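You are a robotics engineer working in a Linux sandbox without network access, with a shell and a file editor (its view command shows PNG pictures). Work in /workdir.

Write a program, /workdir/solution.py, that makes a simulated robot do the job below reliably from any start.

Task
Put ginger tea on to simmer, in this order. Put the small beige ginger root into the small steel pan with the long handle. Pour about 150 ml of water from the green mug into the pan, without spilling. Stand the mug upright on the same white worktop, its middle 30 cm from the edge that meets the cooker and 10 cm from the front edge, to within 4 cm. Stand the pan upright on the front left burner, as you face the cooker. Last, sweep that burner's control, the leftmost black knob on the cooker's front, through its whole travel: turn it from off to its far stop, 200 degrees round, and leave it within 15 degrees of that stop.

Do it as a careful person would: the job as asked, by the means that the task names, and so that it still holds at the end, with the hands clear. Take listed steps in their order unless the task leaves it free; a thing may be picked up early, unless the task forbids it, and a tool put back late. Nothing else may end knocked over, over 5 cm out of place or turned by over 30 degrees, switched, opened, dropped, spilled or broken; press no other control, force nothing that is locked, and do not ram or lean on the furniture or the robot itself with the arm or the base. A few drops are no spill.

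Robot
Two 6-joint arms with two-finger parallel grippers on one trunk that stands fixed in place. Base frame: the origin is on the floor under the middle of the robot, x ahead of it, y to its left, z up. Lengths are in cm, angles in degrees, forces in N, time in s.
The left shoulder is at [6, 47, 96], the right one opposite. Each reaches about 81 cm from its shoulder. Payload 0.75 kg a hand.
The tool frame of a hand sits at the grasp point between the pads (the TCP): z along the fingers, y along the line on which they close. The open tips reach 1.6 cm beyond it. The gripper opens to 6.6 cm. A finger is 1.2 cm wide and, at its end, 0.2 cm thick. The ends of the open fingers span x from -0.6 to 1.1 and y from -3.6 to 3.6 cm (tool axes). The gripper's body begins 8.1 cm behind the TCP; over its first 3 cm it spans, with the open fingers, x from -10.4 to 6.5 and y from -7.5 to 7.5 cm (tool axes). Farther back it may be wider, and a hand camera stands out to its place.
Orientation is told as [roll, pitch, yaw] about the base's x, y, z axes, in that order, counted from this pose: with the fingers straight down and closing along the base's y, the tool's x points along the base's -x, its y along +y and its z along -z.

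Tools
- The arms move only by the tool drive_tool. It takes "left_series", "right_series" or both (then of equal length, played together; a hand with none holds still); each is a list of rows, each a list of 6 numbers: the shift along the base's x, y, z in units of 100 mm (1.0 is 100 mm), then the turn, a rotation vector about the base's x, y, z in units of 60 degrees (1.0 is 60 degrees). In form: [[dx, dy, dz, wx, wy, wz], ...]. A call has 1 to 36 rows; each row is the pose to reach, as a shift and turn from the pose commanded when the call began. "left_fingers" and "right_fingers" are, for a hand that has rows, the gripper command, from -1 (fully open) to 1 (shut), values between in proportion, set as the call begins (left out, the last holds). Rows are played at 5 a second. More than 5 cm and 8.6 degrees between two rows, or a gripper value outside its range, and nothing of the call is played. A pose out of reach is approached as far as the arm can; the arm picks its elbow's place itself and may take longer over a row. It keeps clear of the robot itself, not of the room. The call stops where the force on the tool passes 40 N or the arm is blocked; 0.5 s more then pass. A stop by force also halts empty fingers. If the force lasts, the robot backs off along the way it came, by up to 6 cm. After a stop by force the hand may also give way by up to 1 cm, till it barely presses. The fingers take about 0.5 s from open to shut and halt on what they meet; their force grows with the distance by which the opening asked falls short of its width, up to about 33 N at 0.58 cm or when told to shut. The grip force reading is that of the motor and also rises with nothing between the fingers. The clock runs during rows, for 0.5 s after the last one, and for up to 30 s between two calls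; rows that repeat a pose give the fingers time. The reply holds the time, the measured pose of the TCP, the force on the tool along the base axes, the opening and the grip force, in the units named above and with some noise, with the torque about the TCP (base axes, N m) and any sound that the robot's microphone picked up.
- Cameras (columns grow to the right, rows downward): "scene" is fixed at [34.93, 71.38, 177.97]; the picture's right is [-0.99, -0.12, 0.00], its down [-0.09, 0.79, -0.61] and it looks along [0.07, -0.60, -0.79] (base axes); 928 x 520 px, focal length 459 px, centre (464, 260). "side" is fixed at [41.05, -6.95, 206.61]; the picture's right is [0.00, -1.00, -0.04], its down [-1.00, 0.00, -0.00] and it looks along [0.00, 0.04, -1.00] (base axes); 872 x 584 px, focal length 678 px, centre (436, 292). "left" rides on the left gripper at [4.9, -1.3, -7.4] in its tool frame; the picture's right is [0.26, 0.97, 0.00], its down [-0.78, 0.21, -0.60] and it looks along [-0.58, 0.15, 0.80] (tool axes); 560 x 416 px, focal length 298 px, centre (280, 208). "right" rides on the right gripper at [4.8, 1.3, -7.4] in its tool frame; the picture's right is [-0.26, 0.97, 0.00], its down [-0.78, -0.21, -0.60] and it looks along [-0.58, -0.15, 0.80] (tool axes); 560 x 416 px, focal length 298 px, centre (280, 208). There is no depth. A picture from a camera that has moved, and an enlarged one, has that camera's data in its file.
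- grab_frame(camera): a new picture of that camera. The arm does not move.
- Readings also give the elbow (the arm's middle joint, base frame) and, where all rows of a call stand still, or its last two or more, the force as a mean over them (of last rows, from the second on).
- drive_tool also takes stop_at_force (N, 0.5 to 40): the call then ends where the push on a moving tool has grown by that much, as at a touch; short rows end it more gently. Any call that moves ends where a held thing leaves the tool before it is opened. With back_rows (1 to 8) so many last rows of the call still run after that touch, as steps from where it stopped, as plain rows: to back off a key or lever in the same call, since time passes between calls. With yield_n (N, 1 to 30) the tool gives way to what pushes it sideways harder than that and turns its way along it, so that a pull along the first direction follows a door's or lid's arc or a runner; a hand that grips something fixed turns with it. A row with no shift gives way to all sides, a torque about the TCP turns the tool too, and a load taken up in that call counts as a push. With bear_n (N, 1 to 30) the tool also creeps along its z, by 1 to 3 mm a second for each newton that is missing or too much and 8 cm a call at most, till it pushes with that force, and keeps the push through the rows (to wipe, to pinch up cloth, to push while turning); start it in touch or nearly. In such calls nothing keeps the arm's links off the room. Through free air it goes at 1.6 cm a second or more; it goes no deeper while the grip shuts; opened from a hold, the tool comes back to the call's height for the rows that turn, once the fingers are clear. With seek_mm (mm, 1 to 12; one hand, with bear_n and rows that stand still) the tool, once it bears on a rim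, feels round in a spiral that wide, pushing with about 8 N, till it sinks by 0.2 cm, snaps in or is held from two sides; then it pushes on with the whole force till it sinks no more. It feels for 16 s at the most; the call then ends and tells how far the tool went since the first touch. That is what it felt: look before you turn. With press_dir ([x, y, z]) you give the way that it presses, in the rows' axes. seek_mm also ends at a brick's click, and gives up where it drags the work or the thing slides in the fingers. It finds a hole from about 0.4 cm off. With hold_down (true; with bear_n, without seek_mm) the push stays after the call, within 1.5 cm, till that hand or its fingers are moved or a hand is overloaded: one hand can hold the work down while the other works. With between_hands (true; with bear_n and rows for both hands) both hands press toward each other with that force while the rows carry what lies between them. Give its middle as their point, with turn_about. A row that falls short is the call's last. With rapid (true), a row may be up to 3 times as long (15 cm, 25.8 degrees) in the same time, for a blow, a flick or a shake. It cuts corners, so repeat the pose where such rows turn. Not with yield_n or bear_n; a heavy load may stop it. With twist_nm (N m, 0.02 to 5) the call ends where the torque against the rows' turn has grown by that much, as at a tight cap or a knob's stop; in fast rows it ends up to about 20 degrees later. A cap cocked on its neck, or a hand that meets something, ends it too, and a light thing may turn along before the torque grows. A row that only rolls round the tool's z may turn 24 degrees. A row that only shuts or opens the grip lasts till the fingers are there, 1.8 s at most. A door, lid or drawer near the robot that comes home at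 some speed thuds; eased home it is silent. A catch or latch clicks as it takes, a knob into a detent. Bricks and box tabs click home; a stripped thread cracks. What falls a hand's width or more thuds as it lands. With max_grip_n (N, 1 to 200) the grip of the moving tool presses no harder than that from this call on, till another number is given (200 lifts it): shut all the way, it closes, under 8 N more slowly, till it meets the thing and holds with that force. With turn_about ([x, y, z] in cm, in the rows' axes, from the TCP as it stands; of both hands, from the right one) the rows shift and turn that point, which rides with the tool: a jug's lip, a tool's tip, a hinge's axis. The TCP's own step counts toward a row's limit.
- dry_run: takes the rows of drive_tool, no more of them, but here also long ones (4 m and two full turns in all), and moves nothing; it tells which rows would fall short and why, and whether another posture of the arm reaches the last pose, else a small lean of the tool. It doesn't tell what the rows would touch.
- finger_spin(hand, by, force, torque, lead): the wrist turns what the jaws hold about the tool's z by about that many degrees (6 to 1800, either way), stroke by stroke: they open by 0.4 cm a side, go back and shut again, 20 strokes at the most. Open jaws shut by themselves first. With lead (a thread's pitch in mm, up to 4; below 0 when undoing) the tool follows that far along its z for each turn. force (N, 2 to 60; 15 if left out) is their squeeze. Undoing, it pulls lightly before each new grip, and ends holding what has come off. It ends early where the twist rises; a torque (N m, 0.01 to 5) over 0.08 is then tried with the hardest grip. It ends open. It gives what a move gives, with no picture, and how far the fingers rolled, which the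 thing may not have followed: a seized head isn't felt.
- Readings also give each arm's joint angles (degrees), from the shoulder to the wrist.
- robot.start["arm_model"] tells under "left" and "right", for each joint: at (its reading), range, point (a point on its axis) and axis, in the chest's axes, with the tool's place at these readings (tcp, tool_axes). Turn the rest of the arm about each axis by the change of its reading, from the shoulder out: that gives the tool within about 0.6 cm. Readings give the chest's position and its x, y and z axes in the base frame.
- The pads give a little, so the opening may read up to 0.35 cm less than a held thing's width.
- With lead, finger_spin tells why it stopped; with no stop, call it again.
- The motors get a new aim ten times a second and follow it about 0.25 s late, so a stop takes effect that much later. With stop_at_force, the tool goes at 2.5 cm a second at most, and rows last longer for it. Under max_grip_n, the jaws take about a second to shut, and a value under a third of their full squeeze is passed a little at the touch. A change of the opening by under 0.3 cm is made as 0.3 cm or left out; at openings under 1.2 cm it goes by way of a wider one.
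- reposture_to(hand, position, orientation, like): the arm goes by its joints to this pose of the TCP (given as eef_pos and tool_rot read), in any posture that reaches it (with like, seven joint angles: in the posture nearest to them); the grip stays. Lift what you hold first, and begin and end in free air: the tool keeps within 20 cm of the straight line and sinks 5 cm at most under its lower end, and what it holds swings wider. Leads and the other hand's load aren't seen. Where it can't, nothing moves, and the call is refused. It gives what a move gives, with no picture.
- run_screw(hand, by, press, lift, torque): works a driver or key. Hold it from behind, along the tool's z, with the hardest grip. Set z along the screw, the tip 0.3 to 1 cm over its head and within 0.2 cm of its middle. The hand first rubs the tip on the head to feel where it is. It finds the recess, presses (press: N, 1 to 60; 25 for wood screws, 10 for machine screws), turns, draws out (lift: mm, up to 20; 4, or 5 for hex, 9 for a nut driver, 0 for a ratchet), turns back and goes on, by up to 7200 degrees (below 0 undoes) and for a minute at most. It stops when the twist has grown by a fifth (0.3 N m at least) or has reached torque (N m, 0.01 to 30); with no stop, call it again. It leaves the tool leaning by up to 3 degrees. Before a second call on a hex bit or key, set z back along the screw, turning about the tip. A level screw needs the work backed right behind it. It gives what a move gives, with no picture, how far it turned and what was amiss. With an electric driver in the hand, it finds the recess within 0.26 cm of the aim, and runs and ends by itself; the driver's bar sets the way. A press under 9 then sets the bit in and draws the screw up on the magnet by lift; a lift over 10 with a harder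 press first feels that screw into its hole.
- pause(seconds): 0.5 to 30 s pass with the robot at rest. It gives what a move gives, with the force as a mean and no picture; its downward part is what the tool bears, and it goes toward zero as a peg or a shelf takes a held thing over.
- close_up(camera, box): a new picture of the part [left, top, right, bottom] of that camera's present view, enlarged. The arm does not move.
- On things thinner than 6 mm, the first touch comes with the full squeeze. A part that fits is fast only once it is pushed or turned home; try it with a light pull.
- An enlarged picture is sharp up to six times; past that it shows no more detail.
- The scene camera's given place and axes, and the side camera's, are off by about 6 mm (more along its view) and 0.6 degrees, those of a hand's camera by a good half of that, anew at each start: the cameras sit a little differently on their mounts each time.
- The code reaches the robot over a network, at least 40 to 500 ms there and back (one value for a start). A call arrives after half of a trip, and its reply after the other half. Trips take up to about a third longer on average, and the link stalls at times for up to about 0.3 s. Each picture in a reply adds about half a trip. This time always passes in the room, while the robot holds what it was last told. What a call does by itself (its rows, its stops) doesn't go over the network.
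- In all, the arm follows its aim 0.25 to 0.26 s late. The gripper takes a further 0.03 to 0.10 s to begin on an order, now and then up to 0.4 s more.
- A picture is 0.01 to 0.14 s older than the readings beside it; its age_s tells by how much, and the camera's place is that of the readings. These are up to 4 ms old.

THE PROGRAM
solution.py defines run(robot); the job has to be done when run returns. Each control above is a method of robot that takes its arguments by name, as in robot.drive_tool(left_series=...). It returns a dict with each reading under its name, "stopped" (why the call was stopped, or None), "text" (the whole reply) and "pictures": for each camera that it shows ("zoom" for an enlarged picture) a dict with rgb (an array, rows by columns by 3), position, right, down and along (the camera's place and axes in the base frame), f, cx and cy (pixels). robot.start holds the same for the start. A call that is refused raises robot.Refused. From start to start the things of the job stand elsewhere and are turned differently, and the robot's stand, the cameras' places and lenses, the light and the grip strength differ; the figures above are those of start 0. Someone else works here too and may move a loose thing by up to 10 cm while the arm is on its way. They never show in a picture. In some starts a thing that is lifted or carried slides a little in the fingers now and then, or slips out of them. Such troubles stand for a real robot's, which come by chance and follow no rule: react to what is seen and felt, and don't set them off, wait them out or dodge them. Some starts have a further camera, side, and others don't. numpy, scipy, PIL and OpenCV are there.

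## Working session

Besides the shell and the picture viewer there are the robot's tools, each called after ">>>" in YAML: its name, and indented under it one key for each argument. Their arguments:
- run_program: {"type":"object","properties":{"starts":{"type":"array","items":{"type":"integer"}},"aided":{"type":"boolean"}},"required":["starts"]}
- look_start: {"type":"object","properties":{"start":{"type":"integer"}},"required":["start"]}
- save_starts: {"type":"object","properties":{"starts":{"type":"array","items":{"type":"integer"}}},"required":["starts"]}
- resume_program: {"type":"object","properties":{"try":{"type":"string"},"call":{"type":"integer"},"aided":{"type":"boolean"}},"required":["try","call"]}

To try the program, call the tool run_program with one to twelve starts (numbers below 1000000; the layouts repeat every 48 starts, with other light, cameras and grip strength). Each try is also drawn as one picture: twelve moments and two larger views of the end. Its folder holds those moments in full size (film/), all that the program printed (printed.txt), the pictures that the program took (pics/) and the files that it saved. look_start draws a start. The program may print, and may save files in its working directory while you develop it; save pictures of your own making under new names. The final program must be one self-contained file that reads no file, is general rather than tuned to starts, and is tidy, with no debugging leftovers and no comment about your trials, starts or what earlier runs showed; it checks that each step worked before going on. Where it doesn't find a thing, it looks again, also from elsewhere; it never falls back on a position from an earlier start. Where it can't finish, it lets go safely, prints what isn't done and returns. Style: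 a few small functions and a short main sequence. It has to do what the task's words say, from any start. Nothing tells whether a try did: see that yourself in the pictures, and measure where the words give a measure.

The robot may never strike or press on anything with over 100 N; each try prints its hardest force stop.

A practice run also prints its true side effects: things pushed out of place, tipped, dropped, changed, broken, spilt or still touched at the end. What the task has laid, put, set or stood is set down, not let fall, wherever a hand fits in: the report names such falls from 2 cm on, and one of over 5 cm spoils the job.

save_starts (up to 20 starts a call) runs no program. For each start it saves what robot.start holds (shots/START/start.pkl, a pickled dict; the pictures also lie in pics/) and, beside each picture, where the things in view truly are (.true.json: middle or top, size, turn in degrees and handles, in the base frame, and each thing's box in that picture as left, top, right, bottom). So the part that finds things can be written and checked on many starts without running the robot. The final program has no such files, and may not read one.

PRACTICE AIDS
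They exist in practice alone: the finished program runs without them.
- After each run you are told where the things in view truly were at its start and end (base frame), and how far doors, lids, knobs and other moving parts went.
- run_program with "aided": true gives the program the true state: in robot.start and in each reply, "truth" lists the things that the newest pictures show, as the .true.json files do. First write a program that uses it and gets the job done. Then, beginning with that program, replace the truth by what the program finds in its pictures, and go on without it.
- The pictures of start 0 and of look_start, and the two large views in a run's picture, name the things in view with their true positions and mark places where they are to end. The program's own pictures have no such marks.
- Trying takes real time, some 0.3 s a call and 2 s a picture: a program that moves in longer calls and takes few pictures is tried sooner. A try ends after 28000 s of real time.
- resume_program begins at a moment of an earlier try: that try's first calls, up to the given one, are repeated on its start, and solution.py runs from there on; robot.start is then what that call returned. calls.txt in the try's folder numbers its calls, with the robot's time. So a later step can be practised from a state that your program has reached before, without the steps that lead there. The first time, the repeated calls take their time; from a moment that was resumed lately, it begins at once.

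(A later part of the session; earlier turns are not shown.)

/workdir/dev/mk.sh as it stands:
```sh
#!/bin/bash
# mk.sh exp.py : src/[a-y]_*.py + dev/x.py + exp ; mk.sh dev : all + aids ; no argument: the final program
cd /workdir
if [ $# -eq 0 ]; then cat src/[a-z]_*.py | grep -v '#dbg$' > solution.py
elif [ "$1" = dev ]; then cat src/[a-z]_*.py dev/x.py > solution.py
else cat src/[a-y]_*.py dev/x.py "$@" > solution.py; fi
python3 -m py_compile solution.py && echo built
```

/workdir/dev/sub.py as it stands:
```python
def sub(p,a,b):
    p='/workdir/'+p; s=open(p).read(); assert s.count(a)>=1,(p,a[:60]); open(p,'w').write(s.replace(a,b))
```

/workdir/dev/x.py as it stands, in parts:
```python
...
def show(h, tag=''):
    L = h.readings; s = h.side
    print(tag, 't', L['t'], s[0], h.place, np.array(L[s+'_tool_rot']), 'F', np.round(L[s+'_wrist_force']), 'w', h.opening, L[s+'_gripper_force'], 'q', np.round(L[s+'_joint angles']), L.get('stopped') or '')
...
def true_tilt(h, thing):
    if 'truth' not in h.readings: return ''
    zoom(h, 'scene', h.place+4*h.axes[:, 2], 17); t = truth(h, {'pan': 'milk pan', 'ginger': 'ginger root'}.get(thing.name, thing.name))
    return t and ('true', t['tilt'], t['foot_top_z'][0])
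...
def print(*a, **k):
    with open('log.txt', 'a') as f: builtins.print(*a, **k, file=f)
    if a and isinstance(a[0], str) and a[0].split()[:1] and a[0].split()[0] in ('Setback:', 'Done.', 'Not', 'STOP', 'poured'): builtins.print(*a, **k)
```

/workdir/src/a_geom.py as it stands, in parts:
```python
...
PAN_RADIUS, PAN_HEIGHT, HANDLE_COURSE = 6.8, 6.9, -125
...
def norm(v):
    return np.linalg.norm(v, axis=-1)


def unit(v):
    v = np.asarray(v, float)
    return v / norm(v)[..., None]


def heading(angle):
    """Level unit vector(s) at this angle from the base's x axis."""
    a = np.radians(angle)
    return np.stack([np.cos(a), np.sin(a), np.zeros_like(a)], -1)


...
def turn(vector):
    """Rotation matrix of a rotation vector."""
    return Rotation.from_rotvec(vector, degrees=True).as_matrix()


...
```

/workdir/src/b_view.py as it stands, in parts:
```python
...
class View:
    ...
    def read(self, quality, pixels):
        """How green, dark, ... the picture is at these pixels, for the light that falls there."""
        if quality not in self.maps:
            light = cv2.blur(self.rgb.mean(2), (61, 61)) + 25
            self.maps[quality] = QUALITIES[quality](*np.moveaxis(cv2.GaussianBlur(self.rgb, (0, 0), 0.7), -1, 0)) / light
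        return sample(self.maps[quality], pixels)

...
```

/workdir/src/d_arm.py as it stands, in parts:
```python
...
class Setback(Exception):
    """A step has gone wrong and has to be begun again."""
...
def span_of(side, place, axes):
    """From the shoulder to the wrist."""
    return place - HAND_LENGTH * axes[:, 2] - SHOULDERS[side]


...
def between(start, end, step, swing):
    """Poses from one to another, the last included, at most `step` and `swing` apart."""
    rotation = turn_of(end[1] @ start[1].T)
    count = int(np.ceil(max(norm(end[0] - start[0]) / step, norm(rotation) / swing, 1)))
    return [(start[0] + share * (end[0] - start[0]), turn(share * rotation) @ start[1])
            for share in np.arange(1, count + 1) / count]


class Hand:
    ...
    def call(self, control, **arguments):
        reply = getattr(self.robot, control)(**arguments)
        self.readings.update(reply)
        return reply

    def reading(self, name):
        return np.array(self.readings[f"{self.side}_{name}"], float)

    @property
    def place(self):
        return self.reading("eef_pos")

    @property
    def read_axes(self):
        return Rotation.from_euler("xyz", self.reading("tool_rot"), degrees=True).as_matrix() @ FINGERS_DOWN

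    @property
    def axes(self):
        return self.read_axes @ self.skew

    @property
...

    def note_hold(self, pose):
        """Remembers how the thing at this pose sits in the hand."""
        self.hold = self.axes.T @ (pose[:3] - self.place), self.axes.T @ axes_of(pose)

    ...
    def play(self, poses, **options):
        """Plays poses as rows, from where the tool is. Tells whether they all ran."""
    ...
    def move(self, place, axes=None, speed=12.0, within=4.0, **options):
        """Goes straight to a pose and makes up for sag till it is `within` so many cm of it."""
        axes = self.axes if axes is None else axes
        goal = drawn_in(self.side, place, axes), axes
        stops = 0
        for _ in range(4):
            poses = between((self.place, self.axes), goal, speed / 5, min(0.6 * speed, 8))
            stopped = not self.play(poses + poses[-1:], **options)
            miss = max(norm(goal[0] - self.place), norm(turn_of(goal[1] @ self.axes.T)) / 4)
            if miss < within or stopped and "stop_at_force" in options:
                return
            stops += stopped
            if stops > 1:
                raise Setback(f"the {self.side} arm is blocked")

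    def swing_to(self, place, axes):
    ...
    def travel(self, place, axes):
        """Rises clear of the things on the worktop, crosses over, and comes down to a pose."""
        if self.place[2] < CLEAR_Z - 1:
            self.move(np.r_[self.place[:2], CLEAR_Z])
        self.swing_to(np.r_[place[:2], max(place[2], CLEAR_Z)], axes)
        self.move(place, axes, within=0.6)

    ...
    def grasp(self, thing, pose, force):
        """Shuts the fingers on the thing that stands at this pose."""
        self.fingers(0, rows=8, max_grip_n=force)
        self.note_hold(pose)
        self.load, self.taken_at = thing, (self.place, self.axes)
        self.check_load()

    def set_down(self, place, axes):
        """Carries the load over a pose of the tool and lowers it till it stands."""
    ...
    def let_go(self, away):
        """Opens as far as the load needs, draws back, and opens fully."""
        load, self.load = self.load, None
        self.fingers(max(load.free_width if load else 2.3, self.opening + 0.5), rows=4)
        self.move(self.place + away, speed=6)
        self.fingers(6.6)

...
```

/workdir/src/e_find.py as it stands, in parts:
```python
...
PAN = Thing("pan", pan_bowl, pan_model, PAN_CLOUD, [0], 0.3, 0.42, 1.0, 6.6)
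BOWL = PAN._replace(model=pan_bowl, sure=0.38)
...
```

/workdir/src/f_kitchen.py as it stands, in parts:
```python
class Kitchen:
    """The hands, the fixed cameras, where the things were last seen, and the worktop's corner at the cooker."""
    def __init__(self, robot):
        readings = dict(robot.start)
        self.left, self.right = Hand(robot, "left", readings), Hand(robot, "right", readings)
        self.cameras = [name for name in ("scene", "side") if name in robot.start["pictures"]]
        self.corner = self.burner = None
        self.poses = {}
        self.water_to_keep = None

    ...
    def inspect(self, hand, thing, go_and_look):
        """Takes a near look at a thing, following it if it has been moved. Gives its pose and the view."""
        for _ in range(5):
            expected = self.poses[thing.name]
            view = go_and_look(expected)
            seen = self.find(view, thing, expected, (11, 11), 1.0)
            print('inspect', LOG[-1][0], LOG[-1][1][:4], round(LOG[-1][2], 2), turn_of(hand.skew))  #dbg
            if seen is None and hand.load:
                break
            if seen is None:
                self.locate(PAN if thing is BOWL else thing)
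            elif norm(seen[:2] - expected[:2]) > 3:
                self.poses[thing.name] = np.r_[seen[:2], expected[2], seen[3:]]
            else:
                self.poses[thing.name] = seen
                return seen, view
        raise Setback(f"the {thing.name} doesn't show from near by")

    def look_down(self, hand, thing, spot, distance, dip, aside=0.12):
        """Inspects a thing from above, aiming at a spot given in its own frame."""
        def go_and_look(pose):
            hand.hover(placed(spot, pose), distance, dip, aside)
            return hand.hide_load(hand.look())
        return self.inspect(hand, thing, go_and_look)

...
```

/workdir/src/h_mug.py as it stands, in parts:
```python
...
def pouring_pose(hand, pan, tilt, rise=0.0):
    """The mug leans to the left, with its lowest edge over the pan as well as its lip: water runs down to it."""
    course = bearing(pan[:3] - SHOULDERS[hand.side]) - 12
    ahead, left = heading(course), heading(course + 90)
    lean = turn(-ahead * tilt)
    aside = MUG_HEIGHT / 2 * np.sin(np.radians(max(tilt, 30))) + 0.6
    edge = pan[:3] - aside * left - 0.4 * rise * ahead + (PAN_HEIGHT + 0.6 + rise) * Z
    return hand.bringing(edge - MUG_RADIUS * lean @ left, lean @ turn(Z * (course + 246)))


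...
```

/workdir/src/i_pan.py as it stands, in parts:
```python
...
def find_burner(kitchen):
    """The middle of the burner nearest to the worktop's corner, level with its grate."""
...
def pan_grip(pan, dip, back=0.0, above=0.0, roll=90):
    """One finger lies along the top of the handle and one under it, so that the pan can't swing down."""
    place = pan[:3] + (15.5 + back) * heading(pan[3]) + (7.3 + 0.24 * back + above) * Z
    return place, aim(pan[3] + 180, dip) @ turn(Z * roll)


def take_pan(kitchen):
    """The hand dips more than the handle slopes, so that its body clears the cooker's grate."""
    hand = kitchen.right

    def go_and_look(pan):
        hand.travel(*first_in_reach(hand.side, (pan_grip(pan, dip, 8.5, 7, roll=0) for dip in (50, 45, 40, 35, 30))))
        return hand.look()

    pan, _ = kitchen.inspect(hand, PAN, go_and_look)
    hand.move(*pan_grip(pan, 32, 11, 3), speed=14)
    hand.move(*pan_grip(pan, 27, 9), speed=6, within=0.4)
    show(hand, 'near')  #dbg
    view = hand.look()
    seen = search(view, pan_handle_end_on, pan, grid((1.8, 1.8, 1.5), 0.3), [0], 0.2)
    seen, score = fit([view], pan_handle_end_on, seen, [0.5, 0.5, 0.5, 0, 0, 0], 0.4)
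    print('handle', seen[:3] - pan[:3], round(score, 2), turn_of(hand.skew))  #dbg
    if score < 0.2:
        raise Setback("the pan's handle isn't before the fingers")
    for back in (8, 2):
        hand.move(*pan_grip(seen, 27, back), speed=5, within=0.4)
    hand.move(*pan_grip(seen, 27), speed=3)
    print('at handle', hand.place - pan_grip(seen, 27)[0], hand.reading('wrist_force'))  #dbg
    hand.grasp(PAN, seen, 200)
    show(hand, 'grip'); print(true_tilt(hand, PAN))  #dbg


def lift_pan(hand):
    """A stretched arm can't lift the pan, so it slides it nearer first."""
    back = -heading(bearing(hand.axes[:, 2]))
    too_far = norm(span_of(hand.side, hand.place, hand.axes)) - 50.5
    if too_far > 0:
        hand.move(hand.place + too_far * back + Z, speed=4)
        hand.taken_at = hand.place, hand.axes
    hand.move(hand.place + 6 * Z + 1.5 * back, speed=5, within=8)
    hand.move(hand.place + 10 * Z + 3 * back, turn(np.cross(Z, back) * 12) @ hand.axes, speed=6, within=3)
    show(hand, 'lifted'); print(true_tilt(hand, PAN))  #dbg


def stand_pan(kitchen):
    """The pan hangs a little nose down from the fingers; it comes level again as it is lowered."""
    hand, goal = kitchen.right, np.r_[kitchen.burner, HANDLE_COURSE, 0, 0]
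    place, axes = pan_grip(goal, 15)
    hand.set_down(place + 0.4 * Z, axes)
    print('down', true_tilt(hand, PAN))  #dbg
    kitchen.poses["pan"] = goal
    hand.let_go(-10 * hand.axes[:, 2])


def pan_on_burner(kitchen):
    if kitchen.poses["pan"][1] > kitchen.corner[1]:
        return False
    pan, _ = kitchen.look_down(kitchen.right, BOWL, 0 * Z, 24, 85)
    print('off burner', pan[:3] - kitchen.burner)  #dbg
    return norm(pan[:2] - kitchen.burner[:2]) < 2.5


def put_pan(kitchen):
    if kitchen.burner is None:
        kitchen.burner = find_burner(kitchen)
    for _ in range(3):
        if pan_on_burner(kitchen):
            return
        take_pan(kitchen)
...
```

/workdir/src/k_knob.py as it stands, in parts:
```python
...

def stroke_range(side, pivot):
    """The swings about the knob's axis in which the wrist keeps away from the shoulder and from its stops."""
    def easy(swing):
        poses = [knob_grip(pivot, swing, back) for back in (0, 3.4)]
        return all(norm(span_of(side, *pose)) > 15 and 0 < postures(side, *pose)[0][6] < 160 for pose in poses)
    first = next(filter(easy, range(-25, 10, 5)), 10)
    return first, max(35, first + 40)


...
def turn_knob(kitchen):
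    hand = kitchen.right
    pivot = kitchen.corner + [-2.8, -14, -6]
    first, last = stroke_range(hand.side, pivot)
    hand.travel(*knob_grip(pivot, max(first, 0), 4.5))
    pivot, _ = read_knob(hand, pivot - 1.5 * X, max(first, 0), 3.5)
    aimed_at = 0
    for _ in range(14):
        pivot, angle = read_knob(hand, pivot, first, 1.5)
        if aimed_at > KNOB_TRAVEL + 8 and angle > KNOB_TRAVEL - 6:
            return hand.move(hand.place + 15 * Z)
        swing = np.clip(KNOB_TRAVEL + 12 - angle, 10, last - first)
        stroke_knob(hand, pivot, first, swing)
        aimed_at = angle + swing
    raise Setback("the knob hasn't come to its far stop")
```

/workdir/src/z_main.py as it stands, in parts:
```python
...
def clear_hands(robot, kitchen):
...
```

```bash
cd /workdir/dev; cat > ed.py <<'E'
from sub import sub
sub('src/d_arm.py','''    def note_hold(self, pose):''','''    @property
    def span(self):
        return span_of(self.side, self.place, self.axes)

    def note_hold(self, pose):''')
sub('src/d_arm.py','''        for _ in range(4):
            poses = between''','''        for _ in range(5):
            poses = between''')
sub('src/d_arm.py','''            if stops > 1:
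                raise Setback(f"the {self.side} arm is blocked")
''','''            if stops > (3 if self.load else 1):
                raise Setback(f"the {self.side} arm is blocked")
            if stopped and self.load and norm(self.span) > 42 and self.place[2] > self.taken_at[0][2] + 2:
                self.fold()

    def fold(self):
        """Draws a loaded arm in, first raising the shoulder and then bending the elbow.

        Were both done at once with the arm stretched, the joints' friction would read as a collision.
        """
        span, axes = self.span, self.axes
        high, eased = (self.place - span + turn(angle * unit(np.cross(span, Z))) @ span * 1.005 for angle in (15, 10))
        corners = [(place, axes) for place in (self.place, high, eased, np.r_[eased[:2], self.place[2] + 1])]
        self.play([pose for start, end in zip(corners, corners[1:]) for pose in between(start, end, 1.4, 8)])
        print('folded', norm(span).round(1), norm(self.span).round(1), self.place, self.reading('wrist_force'))  #dbg
''')
sub('src/h_mug.py','''SHOULDERS[hand.side]) - 12''','''SHOULDERS[hand.side])''')
sub('src/h_mug.py','''0.4 * rise * ahead''','''0.3 * rise * ahead''')
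s=open('/workdir/src/i_pan.py').read()
i=s.index("    hand.grasp(PAN, seen, 200)")
s=s[:i]+'''    hand.grasp(PAN, seen, 200)
    show(hand, 'grip'); print(true_tilt(hand, PAN))  #dbg
    return seen[:2] - pan[:2]


def lift_pan(kitchen):
    """A stretched arm can't lift the pan, so it slides it nearer first, short of the cooker."""
    hand, pan = kitchen.right, kitchen.poses["pan"]
    back = heading(pan[3])
    slide = min(norm(hand.span) - SLIDE_TO, (pan[1] - kitchen.corner[1] - PAN_RADIUS - 2) / max(-back[1], 0.1))
    if slide > 0:
        hand.move(hand.place + slide * back + Z, speed=4)
        hand.taken_at = hand.place, hand.axes
        kitchen.poses["pan"] = pan + np.r_[slide * back, 0, 0, 0]
    hand.move(hand.place + 6 * Z + 1.5 * back, speed=5, within=8)
    hand.move(hand.place + 10 * Z + 3 * back, turn(np.cross(Z, back) * 12) @ hand.axes, speed=6, within=3)
    show(hand, 'lifted'); print(true_tilt(hand, PAN))  #dbg


def stand_pan(kitchen, shift):
    """The pan hangs a little nose down from the fingers; it comes level again as it is lowered."""
    hand, goal = kitchen.right, kitchen.pan_goal + np.r_[shift, 0, 0, 0, 0]
    hand.set_down(*pan_grip(goal, 15, above=0.4))
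    print('down', true_tilt(hand, PAN))  #dbg
    kitchen.poses["pan"] = kitchen.pan_goal = goal
    hand.let_go(-10 * hand.axes[:, 2])


def retake_pan(kitchen):
    """Takes the handle again where the hand has let go of it."""
    hand = kitchen.right
    hand.travel(*pan_grip(kitchen.pan_goal, 15, 13, 8))
    for back in (11, 2, 0):
        hand.move(*pan_grip(kitchen.pan_goal, 15, back, 0.4), speed=6, within=0.5)
    hand.grasp(PAN, kitchen.pan_goal, 200)
    show(hand, 'retaken')  #dbg
    hand.move(hand.place + 8 * Z, speed=5)


def put_pan(kitchen):
    if kitchen.poses["pan"][1] > kitchen.corner[1]:
        kitchen.burner = find_burner(kitchen)
        kitchen.pan_goal = np.r_[kitchen.burner, HANDLE_COURSE, 0, 0]
        shift = take_pan(kitchen)
        lift_pan(kitchen)
        stand_pan(kitchen, shift)
    for near_enough in (2.2, 3, 4):
        pan, _ = kitchen.look_down(kitchen.right, BOWL, 0 * Z, 24, 85)
        miss = kitchen.burner[:2] - pan[:2]
        print('off burner', pan[:3] - kitchen.burner)  #dbg
        if norm(miss) < near_enough:
            return
        retake_pan(kitchen)
        stand_pan(kitchen, miss)
    raise Setback("the pan doesn't stand on the burner's middle")
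SLIDE_TO = 46
'''
open('/workdir/src/i_pan.py','w').write(s)
sub('src/f_kitchen.py','self.corner = self.burner = None','self.corner = self.burner = self.pan_goal = None')
sub('src/k_knob.py','''def stroke_range(side, pivot):
    """The swings about the knob's axis in which the wrist keeps away from the shoulder and from its stops."""''','''def stroke_start(side, pivot):
    """The first swing about the knob's axis at which the wrist keeps away from the shoulder and from its stops."""''')
sub('src/k_knob.py','''    first = next(filter(easy, range(-25, 10, 5)), 10)
    return first, max(35, first + 40)''','''    return next(filter(easy, range(-25, 10, 5)), 10)''')
sub('src/k_knob.py','first, last = stroke_range(hand.side, pivot)','first = stroke_start(hand.side, pivot)')
sub('src/k_knob.py','10, last - first)','10, 42)')
sub('src/k_knob.py','range(14)','range(16)')
E
python3 ed.py; cat > e21.py <<'E'

def run(robot):
    global SLIDE_TO
    SLIDE_TO = 51
    robot.start.setdefault('pictures', {})
    K = Kitchen(robot); K.cameras = ['scene']
    K.corner = np.array([36, 1, 91.4]); K.burner = np.array([50.5, -17.0, 94.6]); K.pan_goal = np.r_[K.burner, HANDLE_COURSE, 0, 0]
    K.poses['pan'] = np.array([60.84, 17.91, 91.56, -122.39, 0, 0])
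    h = K.right; h.skew = turn([0.96, 0.53, -6.78])
    h.note_hold(K.poses['pan']); h.load, h.taken_at = PAN, (h.place, h.axes)
    lift_pan(K)
    stand_pan(K, np.array([-1.0, 1.0]))
    put_pan(K)
    turn_knob(K)
    clear_hands(robot, K)
E
./mk.sh dev/e21.py
```

```text
built
```

>>> resume_program:
  try: "046_start17"
  call: 113

```text
start 17: the program crashed; ended at 352 s after 127 calls; force stops 1, the hardest at 40 N; side effects: none; picture: runs/048_start17/film.png
truly, at the start (base frame, cm): ginger root middle [39.3, 8.2, 92.4], turned 78.0 degrees; milk pan middle [56.9, 11.9, 96.3], turned -125.0 degrees; mug middle [43.4, 22.9, 96.1], turned 150.0 degrees; left worktop top [49.0, 33.0, 91.4], turned -90.0 degrees; front left ring top [51.5, -16.5, 94.6], turned -90.0 degrees; front left knob middle [31.8, -12.9, 85.3], turned to 0.0 degrees (shut 0.0, open 200.0); back right knob middle [31.8, -50.0, 85.3], turned to 0.0 degrees (shut 0.0, open 200.0); burner cap middle [51.5, -57.5, 92.7], turned -90.0 degrees; front right knob middle [31.8, -61.1, 85.3], turned to 0.0 degrees (shut 0.0, open 200.0); back left knob middle [31.8, -24.0, 85.3], turned to 0.0 degrees (shut 0.0, open 200.0); right hob grate middle [63.2, -54.6, 92.7], turned -90.0 degrees; burner cap middle [51.5, -16.5, 92.7], turned -90.0 degrees
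truly, at the end (base frame, cm): ginger root middle [54.0, -13.4, 96.1], turned 144.0 degrees; milk pan middle [46.0, -22.4, 99.5], turned -130.0 degrees; mug middle [45.8, 33.0, 96.1], turned 162.0 degrees; left worktop top [49.0, 33.0, 91.4], turned -90.0 degrees; front left ring top [51.5, -16.5, 94.6], turned -90.0 degrees; front left knob middle [31.8, -12.9, 85.3], turned to 199.9 degrees (shut 0.0, open 200.0); back left knob middle [31.8, -24.0, 85.3], turned to 0.0 degrees (shut 0.0, open 200.0); burner cap middle [51.5, -16.5, 92.7], turned -90.0 degrees; left hob grate middle [63.2, -19.3, 92.7], turned -90.0 degrees
truly, parts that move: front left knob turns from 0 (shut) to 200 (open) degrees: 0 at the start, 0 to 199.9 on the way, 199.9 at the end; back right knob turns from 0 (shut) to 200 (open) degrees: 0 at the start, 0 to 0 on the way, 0 at the end; front right knob turns from 0 (shut) to 200 (open) degrees: 0 at the start, 0 to 0 on the way, 0 at the end; back left knob turns from 0 (shut) to 200 (open) degrees: 0 at the start, 0 to 0 on the way, 0 at the end; utensil drawer slides from 0 (shut) to 400 (open) mm: 0 at the start, 0 to 0 on the way, 0 at the end; oven door turns from 0 (shut) to 88 (open) degrees: -0 at the start, -0 to -0 on the way, -0 at the end
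STOP stopped in row 6 (right hand): the force on the tool passed its limit at 40
STOP stopped in row 3 (right hand): the held thing left the tool; the commanded 
STOP stopped in row 3 (right hand): the held thing left the tool; the commanded 
Traceback (most recent call last):
  File "solution.py", line 1374, in run
    clear_hands(robot, K)
    ^^^^^^^^^^^
NameError: name 'clear_hands' is not defined
```

```bash
cd /workdir; cat runs/048_start17/log.txt | cut -c1-170
```

```text
STOP stopped in row 6 (right hand): the force on the tool passed its limit at 40
folded 51.3 48.5 [ 48.07  -1.66 105.79] [2.4 1.2 2.6]
lifted t 170.7 r [ 49.74  -1.2  110.33] [ 70.8   7.5 -34.9] F [-11.  -6.  -7.] w 2.06 29.0 q [42. 19.  0. 81. 60. 18. 34.] 

over [0.04 0.09 1.72] [0.9 1.9 6.4]
further [0.01 0.02 0.41] [ 0.8 -0.3 11.9]
down 
inspect pan [  48.26  -16.09   94.77 -125.  ] 0.64 [ 3.45 -0.65 -3.04]
off burner [-2.24  0.91  0.17]
retaken t 207.2 r [ 40.81 -28.66 102.51] [ 79.    2.9 -35. ] F [-6.  0.  4.] w 1.97 28.6 q [  5.  -8.   0. 140. 110.  54. -42.] 
over [ 0.05 -0.04  1.72] [6.  0.7 2.2]
further [-0.03 -0.05  0.39] [1.  0.9 8.5]
down 
inspect pan [  50.59  -17.18   94.74 -125.  ] 0.63 [ 3.33 -0.21 -2.72]
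off burner [ 0.09 -0.18  0.14]
knob [ 2.09 -1.01 -1.2 ] 0.97 angle 0.2 0.98 None
knob [0.2  0.15 0.26] 0.97 angle -0.0 0.99 None
at [-2.23 -0.38  0.09] [ -7.2 -10.6   4.2]
STOP stopped in row 3 (right hand): the held thing left the tool; the commanded 
turned 42 3.1 [-3.05 -0.3  -0.64] [-11.8 -22.1   1.6]
knob [ 0.03 -0.05  0.23] 0.95 angle 36.7 0.99 None
at [-2.22  0.35  0.59] [-13.  -10.1  -1.4]
turned 42 5.68 [-2.89  0.02  0.19] [-20.3 -26.8  -0.2]
knob [-0.11  0.05 -0.23] 0.95 angle 80.2 0.91 None
at [-1.78  0.26  0.58] [ -8.3 -12.5   4. ]
turned 42 5.71 [-2.45 -0.19  0.1 ] [-19.1 -29.4   7.1]
knob [ 0.04 -0.02 -0.13] 0.96 angle 121.9 0.95 None
at [-1.88  0.02  0.32] [ -7.  -10.9   5.6]
turned 42 4.09 [-2.67 -0.28 -0.99] [-14.6 -24.6  -0.8]
knob [ 0.09 -0.05  0.17] 0.98 angle 153.9 0.84 None
at [-1.97  0.26  0.67] [-7.6 -9.1 -1.3]
turned 42 5.83 [-2.57 -0.1   0.31] [-18.3 -29.2   2.6]
knob [-0.14  0.07 -0.26] 0.96 angle 195.5 0.97 None
at [-2.1  -0.41  0.26] [ -8.2 -10.8   4.8]
STOP stopped in row 3 (right hand): the held thing left the tool; the commanded 
turned 16 3.54 [-2.33 -0.13 -0.25] [ 2.6 14.5 -5.3]
knob [ 0.1  -0.07 -0.01] 0.94 angle 193.2 0.96 None
at [-1.8  -0.03  0.32] [-10.  -13.1   5.9]
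turned 19 4.87 [-2.25 -0.16 -0.41] [-10.1 -13.1   0.3]
knob [ 0.03 -0.05  0.2 ] 0.98 angle 199.2 0.97 None
```

```bash
cd /workdir/dev; cat > ed.py <<'E'
from sub import sub
sub('src/i_pan.py','SLIDE_TO = 46\n','')
sub('src/i_pan.py','SLIDE_TO','46')
E
python3 ed.py; ./mk.sh dev
```

```text
built
```

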